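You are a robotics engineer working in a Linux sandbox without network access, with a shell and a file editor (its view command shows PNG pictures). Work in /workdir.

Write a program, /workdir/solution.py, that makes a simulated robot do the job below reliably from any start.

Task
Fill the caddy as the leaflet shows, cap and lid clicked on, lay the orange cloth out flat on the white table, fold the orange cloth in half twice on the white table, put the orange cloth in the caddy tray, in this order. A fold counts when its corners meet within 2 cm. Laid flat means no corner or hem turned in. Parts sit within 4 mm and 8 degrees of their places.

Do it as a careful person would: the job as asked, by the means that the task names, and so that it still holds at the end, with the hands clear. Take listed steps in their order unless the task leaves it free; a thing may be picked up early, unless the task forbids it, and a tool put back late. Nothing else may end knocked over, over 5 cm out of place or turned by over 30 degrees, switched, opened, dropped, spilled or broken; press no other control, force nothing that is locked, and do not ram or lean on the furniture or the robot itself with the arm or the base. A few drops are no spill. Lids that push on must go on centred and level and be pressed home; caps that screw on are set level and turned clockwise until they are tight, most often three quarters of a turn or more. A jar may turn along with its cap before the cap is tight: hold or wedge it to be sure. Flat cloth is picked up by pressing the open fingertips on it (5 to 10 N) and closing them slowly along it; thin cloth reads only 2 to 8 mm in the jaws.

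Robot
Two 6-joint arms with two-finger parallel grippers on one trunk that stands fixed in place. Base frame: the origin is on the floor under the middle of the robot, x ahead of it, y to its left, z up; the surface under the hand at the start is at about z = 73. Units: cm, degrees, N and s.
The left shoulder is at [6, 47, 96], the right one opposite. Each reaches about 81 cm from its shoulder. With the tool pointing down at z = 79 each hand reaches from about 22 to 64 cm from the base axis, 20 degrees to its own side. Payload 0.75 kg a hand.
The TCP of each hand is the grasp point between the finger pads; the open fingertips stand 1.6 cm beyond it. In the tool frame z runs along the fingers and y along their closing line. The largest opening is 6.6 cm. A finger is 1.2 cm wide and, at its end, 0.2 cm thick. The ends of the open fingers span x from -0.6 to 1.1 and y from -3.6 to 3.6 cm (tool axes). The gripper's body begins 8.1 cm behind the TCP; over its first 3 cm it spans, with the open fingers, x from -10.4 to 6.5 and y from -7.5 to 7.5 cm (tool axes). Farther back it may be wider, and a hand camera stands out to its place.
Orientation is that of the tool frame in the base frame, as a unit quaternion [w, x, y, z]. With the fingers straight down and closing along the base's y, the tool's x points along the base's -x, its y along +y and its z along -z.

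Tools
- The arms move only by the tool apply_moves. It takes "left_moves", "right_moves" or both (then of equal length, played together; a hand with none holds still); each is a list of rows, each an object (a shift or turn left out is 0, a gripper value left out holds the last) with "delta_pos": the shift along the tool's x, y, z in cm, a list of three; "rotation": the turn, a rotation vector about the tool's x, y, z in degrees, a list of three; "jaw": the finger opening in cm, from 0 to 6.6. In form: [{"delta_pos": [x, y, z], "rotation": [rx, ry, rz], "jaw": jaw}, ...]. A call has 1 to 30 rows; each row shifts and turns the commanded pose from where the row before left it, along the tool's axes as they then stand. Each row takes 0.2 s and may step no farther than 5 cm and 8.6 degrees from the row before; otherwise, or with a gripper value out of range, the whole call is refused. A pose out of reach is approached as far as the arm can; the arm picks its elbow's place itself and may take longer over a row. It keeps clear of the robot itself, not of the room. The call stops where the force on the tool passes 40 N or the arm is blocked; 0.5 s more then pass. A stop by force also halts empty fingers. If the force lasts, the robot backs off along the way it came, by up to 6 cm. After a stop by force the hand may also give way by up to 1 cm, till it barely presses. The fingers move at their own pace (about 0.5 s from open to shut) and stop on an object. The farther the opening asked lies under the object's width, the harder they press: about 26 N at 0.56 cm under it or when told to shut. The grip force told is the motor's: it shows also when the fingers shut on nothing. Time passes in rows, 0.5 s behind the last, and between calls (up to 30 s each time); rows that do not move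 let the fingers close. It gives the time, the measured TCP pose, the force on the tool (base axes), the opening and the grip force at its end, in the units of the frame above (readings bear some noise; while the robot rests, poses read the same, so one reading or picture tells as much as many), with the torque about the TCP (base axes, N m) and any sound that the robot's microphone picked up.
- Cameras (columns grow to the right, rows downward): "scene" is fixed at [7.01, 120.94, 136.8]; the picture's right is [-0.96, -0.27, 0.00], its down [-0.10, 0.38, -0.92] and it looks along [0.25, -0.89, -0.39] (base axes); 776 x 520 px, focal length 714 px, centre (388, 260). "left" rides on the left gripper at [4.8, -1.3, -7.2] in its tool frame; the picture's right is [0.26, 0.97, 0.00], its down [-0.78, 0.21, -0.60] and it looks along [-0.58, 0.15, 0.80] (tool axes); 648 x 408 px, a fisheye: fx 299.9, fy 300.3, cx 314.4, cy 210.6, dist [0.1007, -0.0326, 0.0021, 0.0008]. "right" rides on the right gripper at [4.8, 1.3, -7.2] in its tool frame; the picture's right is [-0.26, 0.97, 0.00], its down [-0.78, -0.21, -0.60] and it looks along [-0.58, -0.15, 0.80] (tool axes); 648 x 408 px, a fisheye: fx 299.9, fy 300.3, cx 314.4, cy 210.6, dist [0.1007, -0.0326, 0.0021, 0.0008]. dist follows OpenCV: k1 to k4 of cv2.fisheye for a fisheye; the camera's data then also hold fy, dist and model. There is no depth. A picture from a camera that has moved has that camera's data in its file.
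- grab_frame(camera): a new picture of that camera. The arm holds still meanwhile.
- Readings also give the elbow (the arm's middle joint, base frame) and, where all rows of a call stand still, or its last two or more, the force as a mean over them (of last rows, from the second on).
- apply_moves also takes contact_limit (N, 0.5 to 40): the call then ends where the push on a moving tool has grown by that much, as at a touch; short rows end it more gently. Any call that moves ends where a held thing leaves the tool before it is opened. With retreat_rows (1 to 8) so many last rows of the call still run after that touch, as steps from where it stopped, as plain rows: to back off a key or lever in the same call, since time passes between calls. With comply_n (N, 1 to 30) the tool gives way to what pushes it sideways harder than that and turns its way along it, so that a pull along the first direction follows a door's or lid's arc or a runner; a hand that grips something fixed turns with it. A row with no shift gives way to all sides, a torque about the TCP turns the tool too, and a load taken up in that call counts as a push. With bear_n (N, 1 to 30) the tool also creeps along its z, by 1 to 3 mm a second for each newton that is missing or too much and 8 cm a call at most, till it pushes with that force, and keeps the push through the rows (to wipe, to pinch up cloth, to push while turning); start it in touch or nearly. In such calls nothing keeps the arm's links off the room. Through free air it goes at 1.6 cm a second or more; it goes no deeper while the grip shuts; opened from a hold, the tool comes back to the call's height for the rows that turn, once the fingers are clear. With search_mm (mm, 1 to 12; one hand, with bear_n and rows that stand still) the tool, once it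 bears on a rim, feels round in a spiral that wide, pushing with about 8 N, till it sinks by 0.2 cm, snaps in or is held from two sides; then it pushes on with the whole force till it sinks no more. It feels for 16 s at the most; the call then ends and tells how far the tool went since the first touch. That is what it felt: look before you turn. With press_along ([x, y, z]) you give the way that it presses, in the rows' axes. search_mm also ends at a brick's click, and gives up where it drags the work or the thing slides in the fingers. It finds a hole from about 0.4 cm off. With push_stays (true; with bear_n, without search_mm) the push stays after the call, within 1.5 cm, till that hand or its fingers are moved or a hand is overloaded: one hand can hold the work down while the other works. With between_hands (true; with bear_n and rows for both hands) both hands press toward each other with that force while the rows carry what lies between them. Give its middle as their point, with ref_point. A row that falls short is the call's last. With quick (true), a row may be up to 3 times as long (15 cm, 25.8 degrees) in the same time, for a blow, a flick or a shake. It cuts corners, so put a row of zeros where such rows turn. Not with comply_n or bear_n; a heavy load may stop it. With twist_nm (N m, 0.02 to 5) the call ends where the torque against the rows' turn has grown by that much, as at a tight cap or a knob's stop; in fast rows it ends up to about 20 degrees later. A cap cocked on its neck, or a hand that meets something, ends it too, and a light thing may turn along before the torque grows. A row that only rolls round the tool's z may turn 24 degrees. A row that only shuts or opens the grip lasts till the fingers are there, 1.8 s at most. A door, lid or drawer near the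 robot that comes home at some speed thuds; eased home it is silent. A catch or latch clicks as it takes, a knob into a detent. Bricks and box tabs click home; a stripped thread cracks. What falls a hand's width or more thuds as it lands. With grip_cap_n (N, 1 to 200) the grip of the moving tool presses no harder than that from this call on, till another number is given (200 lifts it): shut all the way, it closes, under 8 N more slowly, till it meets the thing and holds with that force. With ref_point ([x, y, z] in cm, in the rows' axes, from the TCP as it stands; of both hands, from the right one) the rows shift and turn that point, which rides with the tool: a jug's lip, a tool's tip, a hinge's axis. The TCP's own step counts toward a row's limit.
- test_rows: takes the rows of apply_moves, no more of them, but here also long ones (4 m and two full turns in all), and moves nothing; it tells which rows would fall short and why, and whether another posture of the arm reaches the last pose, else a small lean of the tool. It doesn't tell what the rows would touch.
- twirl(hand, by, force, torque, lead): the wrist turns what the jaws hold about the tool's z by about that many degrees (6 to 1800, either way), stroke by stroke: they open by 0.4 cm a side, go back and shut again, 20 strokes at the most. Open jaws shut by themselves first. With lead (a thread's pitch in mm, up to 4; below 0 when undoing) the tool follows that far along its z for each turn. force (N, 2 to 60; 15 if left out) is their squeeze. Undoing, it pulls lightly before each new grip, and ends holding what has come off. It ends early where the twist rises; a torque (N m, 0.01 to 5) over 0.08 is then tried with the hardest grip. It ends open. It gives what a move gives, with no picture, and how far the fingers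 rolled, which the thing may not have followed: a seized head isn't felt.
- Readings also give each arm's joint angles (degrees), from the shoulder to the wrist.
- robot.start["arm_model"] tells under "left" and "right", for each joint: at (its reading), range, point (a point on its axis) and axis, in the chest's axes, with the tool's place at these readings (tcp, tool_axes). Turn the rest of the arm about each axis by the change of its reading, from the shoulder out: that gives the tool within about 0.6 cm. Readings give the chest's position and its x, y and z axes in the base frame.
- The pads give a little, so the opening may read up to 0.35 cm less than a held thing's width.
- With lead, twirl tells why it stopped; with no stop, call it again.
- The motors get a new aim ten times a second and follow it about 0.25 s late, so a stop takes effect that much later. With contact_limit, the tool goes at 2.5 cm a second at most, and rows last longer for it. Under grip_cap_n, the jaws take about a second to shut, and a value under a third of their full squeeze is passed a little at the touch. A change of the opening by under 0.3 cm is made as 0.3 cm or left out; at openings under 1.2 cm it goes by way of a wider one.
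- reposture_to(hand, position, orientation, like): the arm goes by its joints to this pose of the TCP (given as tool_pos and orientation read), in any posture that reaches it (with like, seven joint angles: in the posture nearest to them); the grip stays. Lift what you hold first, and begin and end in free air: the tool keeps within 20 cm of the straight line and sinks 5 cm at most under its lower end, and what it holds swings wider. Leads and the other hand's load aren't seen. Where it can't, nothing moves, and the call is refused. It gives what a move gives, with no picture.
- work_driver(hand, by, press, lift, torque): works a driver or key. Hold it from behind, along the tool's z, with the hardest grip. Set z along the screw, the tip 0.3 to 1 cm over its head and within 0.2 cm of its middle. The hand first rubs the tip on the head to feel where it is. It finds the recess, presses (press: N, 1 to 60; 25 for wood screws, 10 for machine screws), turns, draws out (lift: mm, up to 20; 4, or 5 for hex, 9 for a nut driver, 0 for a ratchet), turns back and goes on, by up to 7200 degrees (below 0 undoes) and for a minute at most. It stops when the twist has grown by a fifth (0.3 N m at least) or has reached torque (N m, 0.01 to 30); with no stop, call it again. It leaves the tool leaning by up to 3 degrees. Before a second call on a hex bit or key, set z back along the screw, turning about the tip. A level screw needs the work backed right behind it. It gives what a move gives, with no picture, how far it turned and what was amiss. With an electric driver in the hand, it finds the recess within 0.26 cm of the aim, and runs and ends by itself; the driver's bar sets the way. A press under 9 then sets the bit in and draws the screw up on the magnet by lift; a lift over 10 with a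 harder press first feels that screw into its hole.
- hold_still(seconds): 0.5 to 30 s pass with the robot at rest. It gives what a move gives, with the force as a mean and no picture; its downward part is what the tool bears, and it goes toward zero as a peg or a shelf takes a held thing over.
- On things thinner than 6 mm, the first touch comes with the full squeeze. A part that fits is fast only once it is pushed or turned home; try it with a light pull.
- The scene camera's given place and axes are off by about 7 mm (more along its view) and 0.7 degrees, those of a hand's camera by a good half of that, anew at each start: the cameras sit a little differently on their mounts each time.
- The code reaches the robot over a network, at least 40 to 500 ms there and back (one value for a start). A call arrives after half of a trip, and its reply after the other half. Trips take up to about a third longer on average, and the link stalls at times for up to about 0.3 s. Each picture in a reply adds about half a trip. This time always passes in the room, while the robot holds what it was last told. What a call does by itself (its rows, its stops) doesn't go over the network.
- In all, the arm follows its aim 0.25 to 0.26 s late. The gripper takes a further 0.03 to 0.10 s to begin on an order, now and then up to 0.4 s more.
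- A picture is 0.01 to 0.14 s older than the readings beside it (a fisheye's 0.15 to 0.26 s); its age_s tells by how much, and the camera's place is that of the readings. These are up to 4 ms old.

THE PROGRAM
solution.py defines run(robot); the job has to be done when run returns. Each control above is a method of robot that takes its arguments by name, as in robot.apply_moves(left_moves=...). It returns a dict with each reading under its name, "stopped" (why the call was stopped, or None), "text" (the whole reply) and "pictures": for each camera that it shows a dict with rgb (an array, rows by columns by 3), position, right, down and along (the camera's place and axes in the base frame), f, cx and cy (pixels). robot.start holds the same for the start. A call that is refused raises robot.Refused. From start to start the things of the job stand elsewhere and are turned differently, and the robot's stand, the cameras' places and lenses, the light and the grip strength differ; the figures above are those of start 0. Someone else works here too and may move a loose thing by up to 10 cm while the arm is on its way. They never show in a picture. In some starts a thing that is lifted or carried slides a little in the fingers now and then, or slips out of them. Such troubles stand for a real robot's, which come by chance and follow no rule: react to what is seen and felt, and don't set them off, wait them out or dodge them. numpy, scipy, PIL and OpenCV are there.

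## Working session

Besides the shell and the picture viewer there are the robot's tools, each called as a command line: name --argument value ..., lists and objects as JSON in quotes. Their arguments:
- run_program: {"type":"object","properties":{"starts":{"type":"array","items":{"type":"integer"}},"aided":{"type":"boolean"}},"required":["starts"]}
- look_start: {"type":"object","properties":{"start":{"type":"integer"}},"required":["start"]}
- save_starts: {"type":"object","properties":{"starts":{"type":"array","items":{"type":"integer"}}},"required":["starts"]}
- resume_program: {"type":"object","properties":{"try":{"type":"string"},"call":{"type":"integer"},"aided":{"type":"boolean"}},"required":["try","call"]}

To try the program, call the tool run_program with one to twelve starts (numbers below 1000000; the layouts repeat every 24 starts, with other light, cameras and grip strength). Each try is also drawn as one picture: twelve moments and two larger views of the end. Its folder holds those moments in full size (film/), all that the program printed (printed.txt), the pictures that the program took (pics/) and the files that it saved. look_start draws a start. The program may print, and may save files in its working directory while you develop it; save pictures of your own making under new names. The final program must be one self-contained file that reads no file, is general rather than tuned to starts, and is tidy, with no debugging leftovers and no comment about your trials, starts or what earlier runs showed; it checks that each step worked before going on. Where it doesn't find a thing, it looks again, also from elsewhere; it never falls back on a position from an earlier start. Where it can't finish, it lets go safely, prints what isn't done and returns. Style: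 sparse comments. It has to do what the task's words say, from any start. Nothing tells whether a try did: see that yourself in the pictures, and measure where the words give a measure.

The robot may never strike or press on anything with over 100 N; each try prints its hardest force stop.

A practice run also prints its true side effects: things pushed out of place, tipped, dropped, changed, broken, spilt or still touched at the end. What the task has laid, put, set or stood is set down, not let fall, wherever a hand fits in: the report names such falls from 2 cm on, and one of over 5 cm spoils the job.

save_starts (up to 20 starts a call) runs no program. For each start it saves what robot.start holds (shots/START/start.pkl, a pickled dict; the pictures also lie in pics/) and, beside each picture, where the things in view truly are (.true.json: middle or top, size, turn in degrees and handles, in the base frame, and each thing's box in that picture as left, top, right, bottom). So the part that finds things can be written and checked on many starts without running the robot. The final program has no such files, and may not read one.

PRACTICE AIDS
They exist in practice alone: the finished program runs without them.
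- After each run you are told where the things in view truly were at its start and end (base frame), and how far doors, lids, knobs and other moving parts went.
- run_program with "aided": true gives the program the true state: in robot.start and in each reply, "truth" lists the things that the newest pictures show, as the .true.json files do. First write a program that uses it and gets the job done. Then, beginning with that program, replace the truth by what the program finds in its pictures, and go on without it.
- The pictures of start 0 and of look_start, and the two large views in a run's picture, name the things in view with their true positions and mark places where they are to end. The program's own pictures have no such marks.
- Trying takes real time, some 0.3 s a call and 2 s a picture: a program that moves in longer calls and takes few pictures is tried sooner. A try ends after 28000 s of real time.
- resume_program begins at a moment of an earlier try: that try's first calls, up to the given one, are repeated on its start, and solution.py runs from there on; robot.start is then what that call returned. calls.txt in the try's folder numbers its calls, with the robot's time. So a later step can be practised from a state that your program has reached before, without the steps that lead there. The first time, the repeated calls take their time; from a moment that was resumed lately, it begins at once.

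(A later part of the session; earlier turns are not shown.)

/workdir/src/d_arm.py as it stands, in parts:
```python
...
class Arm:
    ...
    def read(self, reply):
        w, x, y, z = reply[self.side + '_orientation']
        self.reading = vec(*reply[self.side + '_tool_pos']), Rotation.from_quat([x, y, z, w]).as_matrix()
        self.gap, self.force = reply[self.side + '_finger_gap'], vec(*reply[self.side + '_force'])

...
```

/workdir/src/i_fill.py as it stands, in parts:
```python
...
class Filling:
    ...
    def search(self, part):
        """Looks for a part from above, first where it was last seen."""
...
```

resume_program --try "042_start110" --call 250 --aided true

```text
start 110: the program ran to its end; ended at 460 s after 12 calls; force stops 0; side effects: screen cloth is still touched; picture: runs/052_start110/film.png
truly, at the start (base frame, cm): screen spray middle [31.9, -19.6, 77.8], turned -31.0 degrees; dust brush middle [31.0, -25.7, 79.1], turned -80.0 degrees; putty tin middle [28.5, -33.4, 74.8], turned 37.0 degrees; spray cap middle [34.3, -1.8, 74.5], turned -115.0 degrees; putty lid middle [29.2, -9.1, 73.6], turned 106.0 degrees; orange cloth middle [47.6, -1.9, 74.8], its own corners [[37.0, 0.9, 73.5], [41.5, -3.6, 73.1], [55.2, -8.8, 73.1], [48.1, 4.7, 74.6]], 24% lying open; white table top [56.8, 28.0, 73.0], turned -90.0 degrees; caddy tray top [45.3, -25.0, 73.6], turned -90.0 degrees; brush stand middle [31.0, -25.7, 74.2], turned -80.0 degrees; cleaning caddy middle [48.2, -25.0, 74.8], turned -90.0 degrees
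truly, at the end (base frame, cm): screen spray middle [57.5, -18.7, 78.4], turned -114.0 degrees; dust brush middle [57.7, -24.7, 79.1], turned -85.0 degrees; putty tin middle [57.7, -30.5, 75.4], turned -64.0 degrees; spray cap middle [57.5, -18.7, 82.3], turned -118.0 degrees; putty lid middle [57.7, -30.5, 77.1], turned 47.0 degrees; orange cloth middle [37.3, 2.4, 74.2], its own corners [[46.1, 7.6, 80.2], [24.1, 7.6, 73.3], [23.5, 6.9, 73.5], [46.1, 7.9, 80.0]], 44% lying open; white table top [56.8, 28.0, 73.0], turned -90.0 degrees; caddy tray top [45.3, -24.8, 73.6], turned -90.0 degrees; brush stand middle [31.1, -25.8, 74.2], turned -80.0 degrees; leaflet middle [75.6, -4.4, 86.3], turned -88.0 degrees; cleaning caddy middle [48.2, -24.8, 74.8], turned -90.0 degrees; green t-shirt middle [50.2, 49.1, 76.5], its own corners (two of the hem, then the upper outer ends) [[52.6, 43.1, 73.1], [47.9, 48.2, 73.1], [51.2, 59.9, 73.1], [54.1, 51.6, 73.1]], the middle of its top edge [52.4, 50.7, 80.7], 17% lying open
```

resume_program --try "042_start110" --call 250 --aided true

```text
start 110: the program ran to its end; ended at 475 s after 23 calls; force stops 0; side effects: screen cloth is still touched; picture: runs/053_start110/film.png
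truly, at the start (base frame, cm): screen spray middle [31.9, -19.6, 77.8], turned -31.0 degrees; dust brush middle [31.0, -25.7, 79.1], turned -80.0 degrees; putty tin middle [28.5, -33.4, 74.8], turned 37.0 degrees; spray cap middle [34.3, -1.8, 74.5], turned -115.0 degrees; putty lid middle [29.2, -9.1, 73.6], turned 106.0 degrees; orange cloth middle [47.6, -1.9, 74.8], its own corners [[37.0, 0.9, 73.5], [41.5, -3.6, 73.1], [55.2, -8.8, 73.1], [48.1, 4.7, 74.6]], 24% lying open; white table top [56.8, 28.0, 73.0], turned -90.0 degrees; caddy tray top [45.3, -25.0, 73.6], turned -90.0 degrees; brush stand middle [31.0, -25.7, 74.2], turned -80.0 degrees; cleaning caddy middle [48.2, -25.0, 74.8], turned -90.0 degrees
truly, at the end (base frame, cm): screen spray middle [57.5, -18.7, 78.4], turned -114.0 degrees; orange cloth middle [39.3, 1.0, 73.7], its own corners [[47.9, 7.1, 80.3], [26.7, 7.2, 73.3], [25.9, 6.5, 73.5], [52.5, 7.0, 73.5]], 46% lying open; white table top [56.8, 28.0, 73.0], turned -90.0 degrees; caddy tray top [45.3, -24.8, 73.6], turned -90.0 degrees; cleaning caddy middle [48.2, -24.8, 74.8], turned -90.0 degrees; leaflet middle [75.6, -4.4, 86.3], turned -88.0 degrees; brush stand middle [31.1, -25.8, 74.2], turned -80.0 degrees; green t-shirt middle [50.2, 49.1, 76.5], its own corners (two of the hem, then the upper outer ends) [[52.6, 43.1, 73.1], [47.9, 48.2, 73.1], [51.2, 59.9, 73.1], [54.1, 51.6, 73.1]], the middle of its top edge [52.4, 50.7, 80.7], 17% lying open
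```

```bash
cd /workdir; cat runs/0{51,52,53}*/notes.txt | cut -c1-200;  python tmp/mr.py 6 0.9 150,20,500,300 051_start110:257-282 052_start110:257-290 053_start110:261-290
```

```text
VARIANT {'depth': 4.6, 'pull': 0.6, 'margin': 0.8, 'chew': 4}
258 pinned depth 4.5 inset 2.87 margin 0.95 tip [49.34  6.76 72.86] [97.59 -1.48 -4.18] [51.6  9.1 73.2 25.   7.  73.3 24.1  6.2 73.5 50.9  9.7 73.3]
260 gap 0.7 None [48.24  6.39 72.79] [98.49 -6.05 -7.15] [49.   8.1 74.6 27.1  8.6 73.3 26.4  8.  73.5 48.7  8.1 74.4]
261 chew 0 0.32 None [46.62  6.17 72.85] [47.3  7.9 74.7 26.6  8.6 73.3 25.9  7.9 73.5 47.2  7.9 74.5]
263 up 8 0.29 [43.66  6.16 79.24] [43.7  8.  81.1 26.6  8.6 73.3 25.9  7.9 73.5 43.7  8.  80.8]
VARIANT {'depth': 3.5, 'pull': 0.6, 'margin': 0.8, 'chew': 4}
258 pinned depth 3.37 inset 3.19 margin 1.2 tip [50.15  6.59 72.84] [97.49 -1.88 -4.53] [51.5  9.  73.2 25.   7.  73.3 24.1  6.2 73.5 50.9  9.7 73.3]
260 gap 0.28 None [49.12  5.9  72.82] [98.01 -6.2  -7.7 ] [49.7  7.7 74.8 26.7  8.3 73.3 26.1  7.7 73.5 49.7  8.  74.6]
262 up 8 0.26 [46.04  5.82 78.21] [46.1  7.6 80.2 24.1  7.6 73.3 23.5  6.9 73.5 46.1  7.9 80. ]
VARIANT {'chunks': 1, 'spine': [1, 0, 6], 'h': 0.25, 'most': 10, 'F': 10, 'depth': 2.6, 'inset': 3.3, 'chew': 4}
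259   Hem r 0 corner [53.3 -3.8] off [-0.3  0.5  1.1] yaw -103 skew -20 pitch -24 op 3.6 depth 2.25 inset 2.02 level 0.53 margin 1.0 GAP 0.18
260 spine 0.18 [51.24 -2.48 76.31] [-102.97    9.98   21.47]
266 pinned depth 2.43 inset 3.17 margin 1.1 tip [51.91  4.15 73.06] [ 97.06  -1.48 -21.36] [53.2  7.1 73.2 26.3  6.9 73.3 25.4  6.1 73.5 52.5  7.6 73.2]
268 gap 1.66 None [52.13  4.3  73.06] [ 97.46  -4.52 -23.05] [53.7  7.3 73.7 26.7  7.2 73.3 25.9  6.5 73.5 53.   7.6 73.3]
270 gap 0.47 None [51.24  4.06 73.01] [ 98.03  -7.08 -23.71] [52.5  6.6 74.7 26.7  7.2 73.3 25.9  6.5 73.5 52.2  7.1 73.6]
271 chew 0 0.37 None [50.54  3.98 73.02] [52.   6.4 74.6 26.7  7.3 73.3 25.9  6.5 73.5 51.4  7.  73.5]
273 up 8 0.16 [47.35  3.93 79.03] [47.9  7.1 80.3 26.7  7.2 73.3 25.9  6.5 73.5 52.5  7.  73.5]
```

View /workdir/tmp/m.png

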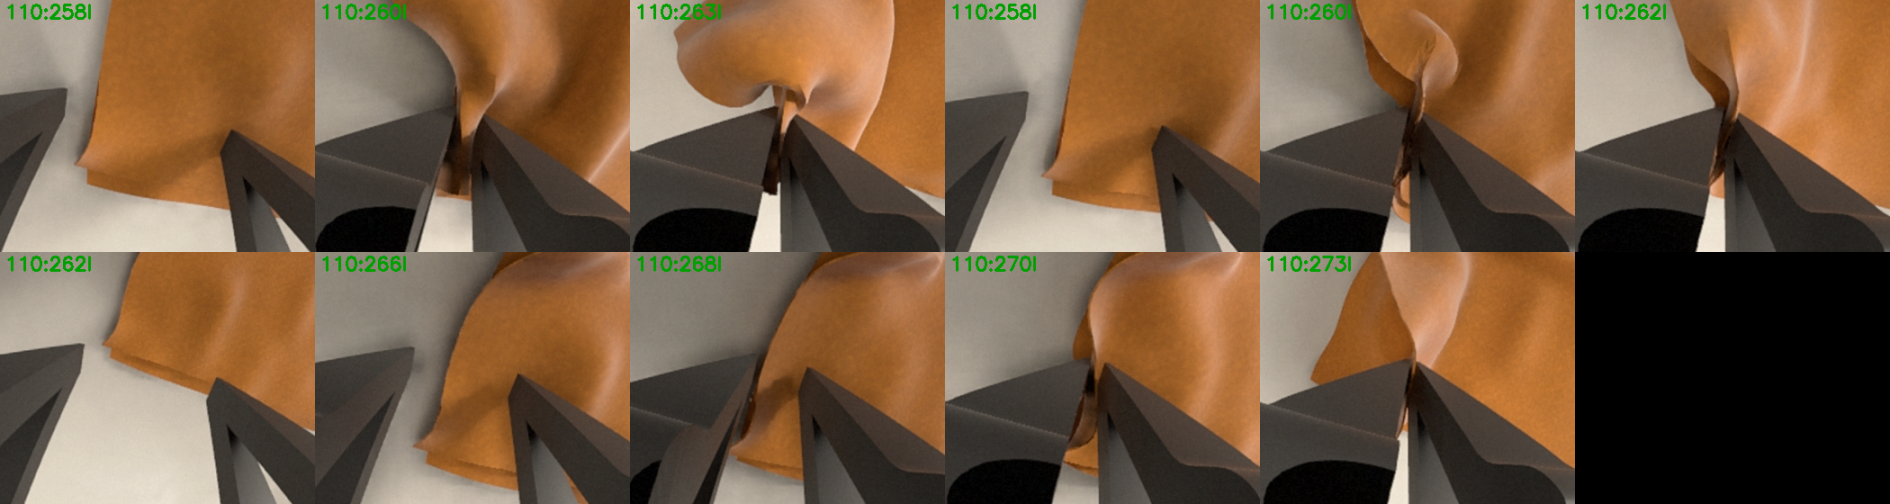

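```bash
cd /workdir; cat > tmp/rej.py <<'EOF'
import sys,re,glob
for d in sorted(glob.glob('runs/%s_start*'%sys.argv[1])):
    L=open(d+'/notes.txt').read().split('\n'); room=[l for l in L if l.startswith('ROOM')]
    print(d, room[0] if room else '')
    S=[i for i,l in enumerate(L) if 'SURVEY' in l]
    for a,b in zip(S,S[1:]+[len(L)]):
        l=L[a]; m=re.search(r'SURVEY (\d+) area ([\d.]+) open ([\d.]+) \[([^\]]*)\].*sides (.*) t ',l)
        if not m or float(m.group(3))<0.88: continue
        nxt=' '.join(L[a+1:b])
        if 'landed' in nxt and 'FLAT' not in nxt: continue
        C=[float(x) for x in m.group(4).split()]
        print('  ',m.group(1),m.group(2),m.group(3),'x %.1f..%.1f y %.1f'%(min(C[0::3]),max(C[0::3]),sum(C[1::3])/4),'z',[round(z-73,1) for z in C[2::3]],m.group(5),'FLAT' if 'FLAT' in nxt else 'REJ')
EOF
python tmp/rej.py 042; grep "slide\| box " runs/042_start109/notes.txt | head -16 | cut -c1-150; grep "slide" runs/042_start11[01]/notes.txt | cut -c1-150
```

```text
runs/042_start101 ROOM 24.7 -11.2 45.0
   4 1.01 0.95 x 24.4..53.6 y 6.8 z [0.1, 0.3, 1.3, 0.4] [26.8 26.4 26.6 27.6] diag [37.1 38.8] stray 1.2 REJ
   7 1.03 0.96 x 26.3..54.5 y 9.8 z [0.1, 0.1, 1.4, 0.3] [27.2 26.  27.6 27.4] diag [38.3 38.1] stray 0.5 FLAT
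   13 1.03 0.96 x 23.7..52.9 y 9.3 z [1.1, 1.6, 0.0, 0.8] [27.3 27.9 26.7 27.6] diag [38.5 38.9] stray 0.6 REJ
   16 1.0 0.93 x 25.3..54.7 y 3.6 z [1.2, 0.2, 0.4, 0.8] [27.9 24.7 25.2 26.8] diag [35.9 38. ] stray 1.6 REJ
   20 1.02 0.96 x 25.8..52.8 y 8.6 z [1.0, 0.1, 0.4, 0.5] [27.1 27.2 27.1 26. ] diag [37.7 38.2] stray 0.4 FLAT
runs/042_start102 ROOM 24.7 -15.66 45.0
   5 0.98 0.93 x 25.9..54.6 y 4.3 z [1.0, 1.4, 0.1, 0.4] [27.  25.9 27.2 26.9] diag [38.8 36.9] stray 1.3 FLAT
   13 1.0 0.95 x 26.2..53.4 y 5.4 z [0.2, 0.1, 1.3, 0.1] [27.  25.2 27.2 27.1] diag [37.6 37.7] stray 0.6 REJ
   15 0.95 0.91 x 27.0..52.2 y 4.5 z [0.6, 1.1, 0.2, 0.9] [27.4 25.7 26.9 23.7] diag [36.5 36.9] stray 1.0 REJ
   16 1.01 0.97 x 26.5..53.5 y 4.4 z [0.3, 0.1, 1.4, 0.5] [27.9 25.5 27.  26.8] diag [37.6 38.2] stray 0.5 REJ
runs/042_start103 ROOM 25.7 -30.73 28.77
   6 0.99 0.98 x 25.2..52.6 y 0.9 z [0.1, 0.2, 2.5, 0.3] [26.6 26.5 26.1 26.9] diag [37.6 37.4] stray 0.6 FLAT
runs/042_start104 ROOM 24.95 -20.54 39.96
   9 1.0 0.93 x 26.4..53.0 y 1.5 z [0.2, 1.7, 0.4, 0.1] [26.8 26.3 25.4 27.1] diag [37.7 37. ] stray 0.8 REJ
   11 1.03 0.96 x 26.5..52.1 y 1.3 z [1.7, 0.6, 1.2, 0.9] [26.7 26.6 27.6 26. ] diag [38.2 37.3] stray 1.2 FLAT
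   18 1.01 0.94 x 24.6..52.0 y 1.4 z [0.3, 0.6, 1.4, 1.0] [26.4 26.7 27.5 26.1] diag [37.9 37.5] stray 0.7 FLAT
runs/042_start105 ROOM 24.95 -25.74 33.26
   8 0.97 0.93 x 26.1..53.1 y 0.3 z [0.1, 0.1, 0.2, 0.5] [27.1 24.9 25.3 27. ] diag [37.8 35.9] stray 0.7 REJ
   10 0.97 0.93 x 26.1..53.1 y 0.3 z [0.1, 0.1, 0.2, 0.5] [27.1 25.  25.5 27.1] diag [38.  35.9] stray 0.6 REJ
   13 1.01 0.97 x 26.3..53.9 y 0.3 z [0.1, 1.1, 0.3, 0.7] [26.5 27.2 27.2 25.4] diag [37.  38.2] stray 1.3 REJ
runs/042_start106 ROOM 25.2 -26.03 32.47
   7 0.96 0.95 x 25.7..53.7 y 2.8 z [0.1, 1.3, 0.1, 1.4] [26.6 26.8 25.1 26.4] diag [35.8 38.4] stray 0.8 REJ
   11 0.92 0.90 x 28.1..51.9 y 3.4 z [0.2, 0.9, 1.5, 0.2] [26.3 25.5 26.8 20.7] diag [33.7 36.5] stray 3.2 REJ
   13 0.94 0.92 x 26.7..54.6 y 0.2 z [0.5, 0.8, 0.1, 0.1] [26.7 25.3 26.2 26.1] diag [37.8 36. ] stray 0.6 REJ
   14 0.95 0.94 x 27.2..52.1 y 1.4 z [0.7, 0.9, 1.3, 1.0] [27.  25.7 26.4 25.5] diag [36.8 37.2] stray 0.8 REJ
runs/042_start107 ROOM 24.95 -15.6 45.0
   5 0.99 0.96 x 26.6..54.1 y 3.9 z [0.1, 0.1, 0.6, 1.6] [26.8 26.4 26.3 25.6] diag [37.  37.3] stray 0.9 REJ
   7 0.98 0.94 x 25.2..54.3 y 3.3 z [0.2, 0.1, 0.9, 1.6] [27.1 26.8 26.3 25.8] diag [38. 37.] stray 0.9 FLAT
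runs/042_start108 ROOM 30.2 -15.3 45.0
   7 1.0 0.95 x 30.3..57.5 y 3.3 z [0.7, 0.1, 0.1, 0.3] [26.7 25.  26.5 26.9] diag [38.6 35.7] stray 1.0 REJ
   15 1.0 0.96 x 30.5..58.6 y 6.0 z [0.1, 1.0, 0.1, 0.2] [27.  27.  27.  25.2] diag [38.9 36.1] stray 1.2 REJ
   17 0.98 0.94 x 30.1..58.0 y 8.6 z [0.7, 0.8, 0.1, 0.2] [25.3 26.7 25.4 26.5] diag [35.  38.3] stray 1.6 REJ
   19 0.96 0.92 x 30.5..58.2 y 5.1 z [0.7, 0.9, 0.1, 0.2] [25.5 25.8 24.6 27.4] diag [35.7 37.3] stray 1.4 REJ
runs/042_start109 ROOM 24.95 -15.55 45.0
   9 0.94 0.91 x 27.3..53.7 y 2.7 z [0.1, 0.4, 0.4, 0.1] [27.  20.5 25.6 25.9] diag [36.5 33.3] stray 3.2 REJ
   11 1.01 0.98 x 25.2..53.5 y 4.2 z [0.1, 1.0, 0.4, 0.1] [26.8 26.  26.8 26.5] diag [37.4 37.6] stray 0.8 FLAT
   23 1.0 0.96 x 26.2..55.2 y 3.7 z [0.8, 0.4, 0.5, 0.7] [26.6 26.5 25.8 26.6] diag [37.8 36.8] stray 0.9 REJ
   25 1.0 0.96 x 26.2..55.2 y 3.7 z [0.8, 0.4, 0.5, 0.7] [26.6 26.5 25.8 26.6] diag [37.8 36.8] stray 0.9 FLAT
runs/042_start110 ROOM 24.7 -15.18 45.0
   4 1.02 0.98 x 26.2..52.9 y 5.7 z [1.0, 1.3, 0.6, 0.5] [27.  26.  27.1 27.3] diag [38.2 37.7] stray 0.5 FLAT
   16 0.98 0.92 x 26.3..53.5 y 4.6 z [0.4, 0.2, 1.0, 0.1] [26.5 25.3 25.  27.3] diag [38.1 35.5] stray 0.9 REJ
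   18 1.01 0.96 x 26.1..53.3 y 5.3 z [0.6, 0.9, 0.2, 0.8] [26.3 25.6 27.  27.2] diag [37.4 37.7] stray 0.8 REJ
   20 1.01 0.97 x 25.2..53.6 y 4.9 z [0.1, 0.1, 0.9, 0.6] [27.3 26.  26.3 27.1] diag [38.1 37.2] stray 0.7 FLAT
runs/042_start111 ROOM 25.2 -20.48 39.52
   5 1.0 0.97 x 25.8..53.9 y 1.1 z [0.1, 0.1, 0.1, 0.2] [26.3 27.1 26.5 26.7] diag [37.2 38.1] stray 0.5 FLAT
runs/042_start112 ROOM 24.95 -30.73 28.77
343    box 28.10 x 13.67 fill 0.971 | 
343    box 28.10 x 13.67 fill 0.971 | 
347    slide0 [35.1  4.3 73.4] [15.4 11.6  2.9] | 
349    slide1 [38.9 -0.3 73.5] [-111.5   -3.8  -13.1] | 
352    box 27.49 x 13.53 fill 0.954 | 
356    slide0 [39.1  3.8 73.4] [-66.    5.1 -12.3] | 
358    slide1 [39.4  0.  73.5] [-89.9   1.4 -13.4] | 
361    box 27.67 x 13.48 fill 0.973 | 
365    slide0 [39.1  1.7 73.4] [-62.7   5.8 -11.4] | 
367    slide1 [39.1 -0.4 73.5] [-90.6   0.9 -13.9] | 
370    box 27.69 x 13.51 fill 0.971 | 
374    slide0 [38.9  1.6 73.4] [-64.3   5.7 -11.8] | 
376    slide1 [39.  -0.4 73.5] [-90.4   1.  -13.7] | 
379    box 27.63 x 13.56 fill 0.970 | 
383    slide0 [38.8  1.2 73.4] [-65.6   5.4 -12.2] | 
385    slide1 [38.8 -0.5 73.5] [-90.3   0.9 -13.9] | 
runs/042_start110/notes.txt:235    slide0 [34.5  4.4 73. ] [11.6 11.2  2.1] | 
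runs/042_start110/notes.txt:237    slide1 [38.9 -0.1 73.1] [-109.9   -3.   -14.2] | 
runs/042_start110/notes.txt:245    slide0 [40.1  1.9 73. ] [-61.6   5.9 -10.9] | 
runs/042_start110/notes.txt:247    slide1 [39.2 -0.2 73.1] [-90.1   1.4 -14.6] | 
runs/042_start110/notes.txt:560    slide0 [33.3  5.1 73. ] [ 7.7 11.7  1.5] | 
runs/042_start110/notes.txt:562    slide1 [38.8 -0.2 73. ] [-109.3   -3.4  -13.1] | 
runs/042_start110/notes.txt:569    slide0 [38.9  3.6 73. ] [-75.1   3.1 -12.8] | 
runs/042_start110/notes.txt:571    slide1 [39.6  0.  73.1] [-85.4   2.4 -13.6] | 
runs/042_start111/notes.txt:247    slide0 [34.9  1.4 73.6] [14.7 11.6  2.5] | 
runs/042_start111/notes.txt:249    slide1 [39.4 -0.2 73.8] [-111.1   -3.4  -14.1] | 
```

```bash
cd /workdir; cat src/i_fill.py src/e_cell.py
```

```text
# ---------------------------------------------------------------- filling the caddy

class Hold:
    """A part in a hand: its base and its axis in the tool frame."""

    def __init__(self, arm, part):
        q = arm.now
        self.arm, self.part, self.pitch = arm, part, norm(q[4:])
        part.foot = part.hidden = 0.0
        self.base, self.axis = (part.base - q[:3]) @ axes(q) * [1, 0, 1], unit(UP @ axes(q) * [1, 0, 1])

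    def world(self):
        q = self.arm.now
        return q[:3] + axes(q) @ self.base, axes(q) @ self.axis

    def pose(self, base, yaw, up=UP):
        """The hand's pose that stands the part on a point."""
        R = attitude(yaw, self.pitch * toward(yaw))
        R = Rotation.align_vectors([up], [R @ self.axis])[0].as_matrix() @ R
        return self.arm.as_pose(base - R @ self.base, R)

    def measure(self, view, hidden=0.0):
        """Follows the part if it has shifted in the fingers. hidden: how deep it is in its socket."""
        q, bands = self.arm.now, self.part.shown(hidden)
        best = self.part.fit(view, *self.world(), [0.15, 0.1, 0.15, 0.7, 1, 0.1], axes(q), bands)
        trial, least = best, max(best[2] + 0.1, 0.55)
        for _ in range(3 if best[2] < 0.88 else 0):
            trial = self.part.fit(view, *trial[:2], [0.3, 0.1, 0.5, 1, 5, 0.1], axes(q), bands)
            if trial[2] > least:
                best, least = trial, trial[2]
        old = self.base, self.axis
        if best[2] > 0.55:
            self.base, self.axis = (best[0] - q[:3]) @ axes(q), best[1] @ axes(q)
        note('     in hand %.2f' % best[2], self.base - old[0], np.degrees(self.axis - old[1]).round(1))
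        return best[2] > 0.55

    def kept(self):
        return abs(self.arm.gap - 2 * self.part.radius + 0.1) < 0.5


class Filling:
    def __init__(self, cell):
        self.cell, self.left, self.right = cell, cell.left, cell.right

    def on_table(self, base):
        return 20 < base[0] < self.cell.caddy.origin[0] + 19 and abs(base[1]) < 62

    def seek(self, part, views):
        found = part.find(views, self.on_table)
        part.base = part.base if found is None else found
        return found is not None

    def search(self, part):
        """Looks for a part from above, first where it was last seen."""
        spots = [vec(36, y) for y in (-30, -8, 14, -46)]
        if part.base is not None:
            spots.insert(0, part.base[:2])
        views, part.base = [], None
        for spot in spots:
            arm = self.left if spot[1] > -2 else self.right
            views.append(self.cell.look_from(arm, arm.viewing(at(spot, TABLE), 36, arm.azimuth(spot))))
            if self.seek(part, views):
                note(self.cell.robot.n, '  found', part.name, part.base)
                return
        raise Trouble('the %s was not found' % part.name)

    def best_yaw(self, arm, pose_for, gap, balls, around=165, least=0.8):
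        """The yaw at which the hand has most room to come straight down to a pose, or None."""
        best = (0.2, None)
        azimuth = arm.azimuth(pose_for(0))
        for off in np.linspace(-around, around, 23):
            q = pose_for(azimuth + off)
            spare = min(arm.spare(q), arm.spare(raised(q, 4)))
            if spare > least:
                room = min(clearance(raised(q, z), gap, balls) for z in (0, 2.5, 5, 8))
                best = max(best, (min(room, 2) + 0.1 * min(spare, 3) - 0.002 * abs(off), azimuth + off), key=lambda b: b[0])
        return best[1]

    def placing_yaw(self, arm, part, goal, pose_for, least):
        balls = self.cell.obstacles(part)
        balls = balls[np.linalg.norm(balls[:, :2] - goal[:2], axis=1) > 3.1]
        return self.best_yaw(arm, pose_for, 2 * part.radius + 1.4, balls, 66, least)

    def plan_grasp(self, arm, part, goal):
        """A grasp from which the part can also be stood on the goal, or None."""
        balls = self.cell.obstacles(part)
        for pitch in range(8, 39, 3):
            def grasp(yaw, base=part.base):
                return tip_pose(base + part.grip * UP, yaw, pitch * toward(yaw))

            if self.placing_yaw(arm, part, goal, lambda yaw: grasp(yaw, goal), 2.0) is not None:
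                yaw = self.best_yaw(arm, grasp, part.opening, balls)
                if yaw is not None:
                    return grasp(yaw)
        return None

    def travel(self, arm, q, part=None, **options):
        """Goes to a pose above everything on the way. A held part is carried no higher than need be."""
        high = TABLE + 14.5
        if part:
            balls, path = self.cell.obstacles(part), np.linspace(arm.tip, tip_of(q), 20)
            near = np.linalg.norm(balls[:, None, :2] - path[:, :2], axis=2).min(1) - balls[:, 3] < 6
            high = min(high, (balls[near, 2] + balls[near, 3]).max(initial=TABLE + 4) + 2.5) + part.grip
        return arm.fly(raised(arm.aim, max(0, high - arm.tip[2])), raised(q, max(0, high - tip_of(q)[2])), q, **options)

    def let_go(self, arm, part):
        arm.go(raised(arm.aim, 0.2), jaw=2 * part.radius + 1.4, rest=2)
        arm.creep(raised(arm.now, part.height - part.grip + 2.5), 1.5, False)

    def pick(self, arm, part, q):
        """Grips a part. Gives the hold, or None if the grasp has to be planned anew."""
        expected, over = part.base, part.height - part.grip + 2.5
        self.cell.park(*[other for other in self.cell.arms if other is not arm])
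        self.travel(arm, q + np.r_[-2 * toward(q[3]), over + 1.5, 0, 0, 0], jaw=part.opening)
        if not self.seek(part, [arm.look()]):
            note(self.cell.robot.n, '  NOT SEEN', part.name)
            return self.search(part)
        note(self.cell.robot.n, '  pick', arm.side, part.name, q.round(), 'seen', part.base - expected)
        if norm(part.base - expected) > 2.5:
            return None
        q[:3] += part.base - expected
        arm.go(raised(q, over))
        wait = max(0.3, 1.5 - part.grip)
        for _ in range(2):
            arm.settle(raised(q, wait), 0.3, 2)
            view = arm.look()
            base, _, share = max((part.fit(view, part.base + 0.3 * at(toward(q[3]), 0) * k, UP, [0.5, 0.5, 0.25, 0.1, 0.1, 0.1])
                                  for k in (0, -1, 1)), key=lambda fit: fit[2])
            note('     close %.2f' % share, base - part.base, 'miss', base + part.grip * UP - arm.tip)
            if share < 0.4:
                arm.go(raised(q, over))
                return None
            q[:3] += base - part.base
            part.base = base
            if norm((tip_of(q) - arm.tip)[:2]) < 0.6 and share > 0.7:
                break
        arm.settle(q, 0.2, 2 if part.grip > 1.5 else 1)
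        arm.jaw(0, rest=2)
        if part.foot:
            self.cell.fixtures.append((*part.base[:2], TABLE + 0.8, 2.4))
        hold = Hold(arm, part)
        note('     gap', arm.gap, hold.base, hold.axis)
        if not hold.kept():
            self.let_go(arm, part)
            return None
        arm.creep(raised(arm.now, 3.5), 1.0, False)
        return hold

    def sight_caddy(self, hold, slack):
        view = hold.arm.look()
        hold.measure(view)
        hold.part.hide(view, *hold.world())
        placed, clear = [part for part in self.cell.parts if part.placed], view.clear
        for part in placed:
            part.hide(view, part.base, UP, max(0, Caddy.SOCKETS[part.socket][4] - part.seat))
        seen = self.cell.caddy.seen_in(view, slack, 0.7)
        if hold.part.name == 'cap' and not (seen and seen.share > 0.7):
            view.clear, caddy = clear, self.cell.caddy
            base, _, share = placed[-1].fit(view, placed[-1].base, UP, [slack / 2, slack / 2, 0.1, 0.1, 0.1, 0.1])
            note('    by spray', share, base - placed[-1].base)
            if share > 0.6:
                seen = Caddy(caddy.origin, caddy.yaw)
                seen.origin, seen.R, seen.share, seen.count = caddy.origin + base - placed[-1].base, caddy.R, share, 0
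        if seen:
            self.cell.set_caddy(seen)
            note(self.cell.robot.n, '    caddy %.2f' % seen.share, seen.count, seen.origin, turn_of(seen.R), 'off', self.off(hold),
                 np.degrees(hold.world()[1] @ seen.R)[:2].round(1))
        return seen is not None and seen.share > 0.55

    def off(self, hold):
        """How far a held part is from its seat, in the caddy's axes."""
        return (hold.world()[0] - self.cell.caddy.place_of(hold.part, hold.part.seat)) @ self.cell.caddy.R

    def bring(self, hold):
        """Carries a part to above its place. Gives the yaw of the hand, or None if the part is lost."""
        arm, part, cell = hold.arm, hold.part, self.cell
        for _ in range(3):
            seat = cell.caddy.place_of(part, part.seat)
            yaw = self.placing_yaw(arm, part, seat, lambda yaw: hold.pose(seat, yaw), 0.5)
            if yaw is None:
                raise Trouble('the place of the %s is out of reach' % part.name)
            note('  bring', part.name, 'yaw', yaw, 'pitch', hold.pitch)
            self.travel(arm, hold.pose(cell.caddy.place_of(part, part.entry + 3.5), yaw), part)
            if not hold.kept():
                return None
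            if self.sight_caddy(hold, 1.5):
                return yaw
            note('  CADDY NOT SEEN')
            cell.find_caddy(arm, hold)
        raise Trouble('the caddy could not be made out')

    def insert(self, hold):
        """Lowers a part into its place and presses it home. Tells whether it got there."""
        arm, part, cell = hold.arm, hold.part, self.cell
        depth, clicks = part.entry - part.seat, part.name != part.socket
        short = max(depth - 1.3, 0.1)

        def above(height):
            return hold.pose(cell.caddy.place_of(part, part.seat + height), yaw, cell.caddy.R[:, 2])

        def inside():
            return self.off(hold)[2] < short + 0.45 + 0.17 * min(attempt, 2) and norm(self.off(hold)[:2]) < 0.9 and hold.kept()

        def state(label):
            note(cell.robot.n, '    ', label, self.off(hold), np.degrees(hold.world()[1])[:2].round(1), arm.gap, arm.force.round(),
                 [l[-20:] for l in cell.heard.split('\n') if l.startswith('heard') or 'first touch' in l])

        yaw = None
        for attempt in range(6):
            yaw = self.bring(hold) if yaw is None else yaw
            if yaw is None:
                return False
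            arm.settle(above(depth + 1.0), 0.3, 2)
            if not hold.kept():
                return False
            if not self.sight_caddy(hold, 0.4):
                yaw = None
                continue
            if norm(self.off(hold)[:2]) > 0.5:
                arm.settle(above(depth + 1.0), 0.2, 2)
                self.sight_caddy(hold, 0.4)
            arm.settle(above(depth + 0.4), 0.1)
            state('poised')
            cell.clicked = False
            arm.creep(above(short), 0.3, False)
            state('lowered')
            if not inside() and not cell.clicked:
                if not arm.press(9, rest=4, search_mm=3 + attempt // 2):
                    arm.unload()
                state('searched')
            if inside() and not clicks and self.off(hold)[2] > 0.6:
                arm.creep(raised(arm.now, 0.1 - self.off(hold)[2]), 0.5, False)
                state('seated')
            elif inside() and clicks and not cell.clicked:
                arm.creep(raised(arm.now, -0.9 - self.off(hold)[2]), 0.3, False)
                state('pushed')
                arm.unload()
            if inside() and not cell.clicked:
                hold.measure(arm.look(), 0 if clicks else depth - self.off(hold)[2])
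                state('checked')
            if cell.clicked or self.off(hold)[2] < 1.2 and inside():
                self.let_go(arm, part)
                return (not clicks or cell.clicked or self.press_home(part, above(0))) and self.seated(part)
            arm.creep(raised(arm.now, depth + 1.3 - self.off(hold)[2]), 0.8, False)
        raise Trouble('the %s would not go into its place' % part.name)

    def seated(self, part):
        """Whether the hand's camera shows a part upright in its place."""
        seat = self.cell.caddy.place_of(part, part.seat)
        hidden = part.entry - part.seat if part.name == part.socket else 0
        base, axis, share = part.fit(self.right.look(), seat, UP, [0.4, 0.4, 0.3, 1.5, 1.5, 0.1], bands=part.shown(hidden))
        note(self.cell.robot.n, '    SEATED %.2f' % share, base - seat, np.degrees(axis[:2]))
        return share > 0.5 and norm(base - seat) < 1.2

    def press_home(self, part, q):
        """Presses on top of a lid or cap with both fingertips. Tells whether it clicked."""
        arm = self.right
        top = tip_pose(self.cell.caddy.place_of(part, part.seat + part.height), q[3], q[4:])
        arm.go(raised(top, 2.5), jaw=1.2 * part.radius, rest=1)
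        arm.settle(raised(top, 1.1), 0.2)
        arm.creep(raised(top, -0.5), 0.4, False)
        if not self.cell.clicked:
            arm.press(28, rest=5)
        note(self.cell.robot.n, '    pressed home', self.cell.clicked, arm.tip - tip_of(top))
        arm.unload()
        arm.creep(raised(arm.now, 3), 1.5, False)
        return self.cell.clicked

    def relay(self, part):
        """The left hand brings a part within the right hand's reach."""
        balls, arm = self.cell.obstacles(part), self.left
        spots = [vec(x, y, TABLE) for x in range(30, 42, 2) for y in range(-10, 2, 2)]
        spot = max(spots, key=lambda p: min(7, (np.linalg.norm(balls[:, :2] - p[:2], axis=1) - balls[:, 3]).min())
                   - 0.05 * norm(p - vec(32, -5, TABLE)))
        q = self.plan_grasp(arm, part, spot)
        note('  relay', part.name, spot, q)
        if q is None:
            raise Trouble('the %s is out of reach' % part.name)
        hold = self.pick(arm, part, q)
        if not hold:
            return
        yaw = self.best_yaw(arm, lambda yaw: hold.pose(spot, yaw), part.opening, balls)
        self.travel(arm, hold.pose(spot + 3 * UP, yaw), part)
        if hold.kept():
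            hold.measure(arm.look())
            arm.settle(hold.pose(spot + 0.7 * UP, yaw), 1, 1)
            arm.creep(hold.pose(spot - 0.4 * UP, yaw), 0.4, False)
            note('  relayed', hold.world())
            self.let_go(arm, part)
        part.base = at(hold.world()[0], TABLE)

    def put(self, part):
        for _ in range(7):
            q = self.plan_grasp(self.right, part, self.cell.caddy.place_of(part, part.seat))
            if q is None:
                self.relay(part)
                continue
            hold = self.pick(self.right, part, q)
            if hold and self.insert(hold):
                part.base, part.placed = self.cell.caddy.place_of(part, part.seat), True
                return
            if hold:
                note(self.cell.robot.n, '  LOST', part.name, self.right.tip)
                part.base = at(self.right.tip, TABLE)
                self.search(part)
        raise Trouble('the %s could not be taken' % part.name)

    def fill(self):
        for part in self.cell.parts:
            self.seek(part, self.cell.views)
        for part in self.cell.parts:
            if part.base is None:
                self.search(part)
        for part in self.cell.parts:
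            self.put(part)


# ---------------------------------------------------------------- the work place

BENCH = (16.5, 83.0)  # front edge and top of the robot's own stand


class Cell(Rig):
    """The arms, and the caddy by which their readings are corrected."""

    def __init__(self, robot):
        super().__init__(robot)
        self.caddy, self.parts, self.fixtures = None, make_parts(), []
        self.views = [arm.placed(View(robot.start['pictures'][arm.side])) for arm in self.arms]

    def home(self, arm):
        return pose(arm.shoulder + vec(25, -3 * arm.sign, 4), 0)

    def park(self, *arms):
        ways = {arm: [raised(arm.aim, max(0, 92 - arm.aim[2])), self.home(arm)]
                for arm in arms if norm(arm.aim - self.home(arm)) > 3}
        if ways:
            self.go(ways, step=4.8)

    def look_from(self, arm, q, jaw=6.6):
        """A picture from high up, with the other arm out of the way."""
        self.park(*[other for other in self.arms if other is not arm and abs(other.now[1] - q[1]) < 45])
        arm.fly(raised(arm.aim, max(0, 92 - arm.aim[2])), arm.eased(q), jaw=jaw)
        return arm.look()

    def facing(self, arm, p, target):
        """A pose at p that has the target in the open part of the picture."""
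        yaw = arm.azimuth(p) + np.clip(wrap(heading(target - p) - arm.azimuth(p)), -150, 150)
        lean = math.degrees(math.atan2(norm((target - p)[:2]) + 4.8, p[2] + 7.2 - target[2])) - 20
        return pose(p, yaw, np.clip(lean, -15, 45) * toward(yaw))

    def adjust(self, views):
        """Fits the caddy's place and the offsets of all joints to views that were each placed by the caddy."""
        caddy, rows = self.caddy, views[0].grey.shape[0]
        usual = [np.linalg.inv(arm.levers(arm.shoulder + vec(42, 0, -8), attitude(0))) for arm in self.arms]

        def place(x):
            caddy.origin, caddy.R = at(x, TABLE), turn([0, 0, x[2]])
            errors = x[3:].reshape(-1, 6)
            for arm, to_joints, error in zip(self.arms, usual, errors):
                arm.offsets = to_joints @ error
            for view, error in zip(views, errors[2:]):
                view.arm.reckon(view, error)

        def edges(x):
            place(x)
            kept, signs = zip(*map(caddy.edges_seen, views))

            def image(x):
                place(x)
                return np.concatenate([view.pixels(caddy.world(caddy.pairs[keep])) + (0, k * rows)
                                       for k, (view, keep) in enumerate(zip(views, kept))])

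            return np.concatenate(signs), image

        x = np.r_[caddy.origin[:2], caddy.yaw, np.zeros(12), np.ravel([view.arm.error_in(view) for view in views])]
        prior = np.r_[x[:3], 0 * x[3:]], np.r_[9, 9, 20, ([0.2] * 3 + [2] * 3) * 2, ([0.1] * 3 + [0.15] * 3) * len(views)]
        x, share, _ = fit_edges(np.vstack([view.grey for view in views]), edges, x, prior, (3, 5, 4, 3, 2, 2), 5)
        place(x)
        self.fit_note = share, x
        return share > 0.7 and np.abs(x[15:]).max() < 0.6

    def sight(self, view, used):
        """Adds a view to those that the calibration rests on, if it shows the caddy."""
        caddy = self.caddy or Caddy.guess(view)
        share, count = caddy.locate(view.arm.reckon(view), 1.5 if used and view.arm is self.left else 3, 3.5, 8)
        if share > 0.65 and count > 80:
            self.caddy = caddy
            used.append(view)
            return self.adjust(used)
        return False

    def calibrate(self):
        for y in (-25, -40, -12):
            self.caddy, used = None, []
            if y != -25 or not self.sight(self.views[1], used):
                self.views.append(self.look_from(self.right, pose(vec(32, y, 108), 0)))
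                if not self.sight(self.views[-1], used):
                    continue
            middle, good = self.caddy.world([2, 0, 0]), []
            for arm, p in ((self.right, middle + vec(-17, -11, 31)), (self.right, middle + vec(-8, 0, 21)),
                           (self.right, middle + vec(-17, 19, 29)), (self.left, vec(30, max(middle[1] + 22, -8), 102))):
                self.views.append(self.look_from(arm, self.facing(arm, p, middle)))
                good.append(self.sight(self.views[-1], used))
            if good[-1] and len(used) > 3:
                for view in self.views:
                    view.arm.reckon(view)
                return
        raise Trouble('the cameras could not be set by the caddy')

    def set_caddy(self, caddy):
        self.caddy = caddy
        for part in self.parts:
            if part.placed:
                part.base = caddy.place_of(part, part.seat)

    def find_caddy(self, arm, hold=None):
        """Looks for the caddy from high up, wherever it stands now."""
        middle = self.caddy.world([2, 0, 0])
        for offset in ((-15, 0, 31), (-15, 12, 33), (-15, -12, 33)):
            view = self.look_from(arm, self.facing(arm, middle + offset, middle), None if hold else 6.6)
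            if hold:
                hold.part.hide(view, *hold.world())
            seen = Caddy.guess(view).seen_in(view, 3, 2.5, 8)
            if seen and seen.share > 0.55:
                return self.set_caddy(Caddy(seen.origin, seen.yaw))
        raise Trouble('the caddy was not found')

    def free_table(self, views):
        """Front, back, right and left bound of the bare table beside the caddy. What lies beyond is kept clear of."""
        right = self.caddy.world([(x, Caddy.HALF, 0) for x in (-Caddy.HALF, Caddy.END)])[:, 1].max()
        xs, ys = np.arange(19, 80, 0.25), np.arange(right + 2, 45, 0.5)
        grid = np.dstack([*np.meshgrid(xs, ys, indexing='ij'), np.full((len(xs), len(ys)), TABLE)])
        steps, green, printed = [], False, False
        for view in views:
            px = view.pixels(grid)
            hue, saturation, value = np.moveaxis(sample(view.hsv, px, cv2.INTER_NEAREST), -1, 0)
            seen = ndimage.binary_erosion(view.sees(px), iterations=3, border_value=1)
            plain = seen & ~ndimage.binary_dilation(saturation > 0.3, iterations=6)
            shade = np.log(sample(view.rgb, px) + 10)
            steps.append(np.where(plain, np.abs(np.roll(shade, 2, 0) - np.roll(shade, -2, 0)).max(-1), np.nan))
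            green = green | seen & (np.abs(hue - 75) < 30) & (saturation > 0.3)
            printed = printed | plain & (value < 0.7 * ndimage.maximum_filter(value, (7, 1)))
        step = np.ma.median(np.ma.masked_invalid(np.hstack(steps)[3:80]), 1).filled(0)
        lines = (step == ndimage.maximum_filter1d(step, 9)) & (step >= 0.5 * (step.max() + np.median(step)))
        self.room_note = step
        front = xs[3:80][lines].max() + 1.2
        back = grid[printed & (grid[..., 0] > front + 36), 0].min(initial=80) - 3
        labels, _ = ndimage.label(ndimage.binary_opening(green, iterations=2) & (grid[..., 0] < back) & (grid[..., 0] > front))
        large = (labels > 0) & (np.bincount(labels.ravel())[labels] > 200) & (grid[..., 1] > right + 20)
        left = grid[large, 1].min(initial=45)
        self.fixtures += [(back + 1 + z / 2, y, TABLE + z, 1) for y in np.arange(right - 20, 40, 2) for z in range(0, 27, 2)]
        self.fixtures += [(x, left + 2 + z / 2, TABLE + z, 2) for x in np.arange(front + 12, back, 2) for z in range(0, 8, 2)]
        return front, back, right, left

    def obstacles(self, but=None):
        """What a hand may run into, as balls."""
        caddy, edge = self.caddy, Caddy.HALF - 0.2
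        balls = [(BENCH[0] - 2, y, BENCH[1] - 2, 4.5) for y in range(-60, 60, 2)]
        balls += [(*caddy.world([*p, 1.7]), 0.5) for u in np.linspace(-edge, edge, 20) for e in (-edge, edge)
                  for p in ((u, e), (e, u))]
        balls += [(*caddy.world([x + r * math.cos(a), y + r * math.sin(a), top - 0.4]), 0.4)
                  for x, y, _, r, top in Caddy.SOCKETS.values() for a in np.arange(0, 6.2, 0.5)]
        balls += [ball for part in self.parts if part is not but and part.base is not None for ball in part.balls()]
        return np.array(balls + self.fixtures)
```

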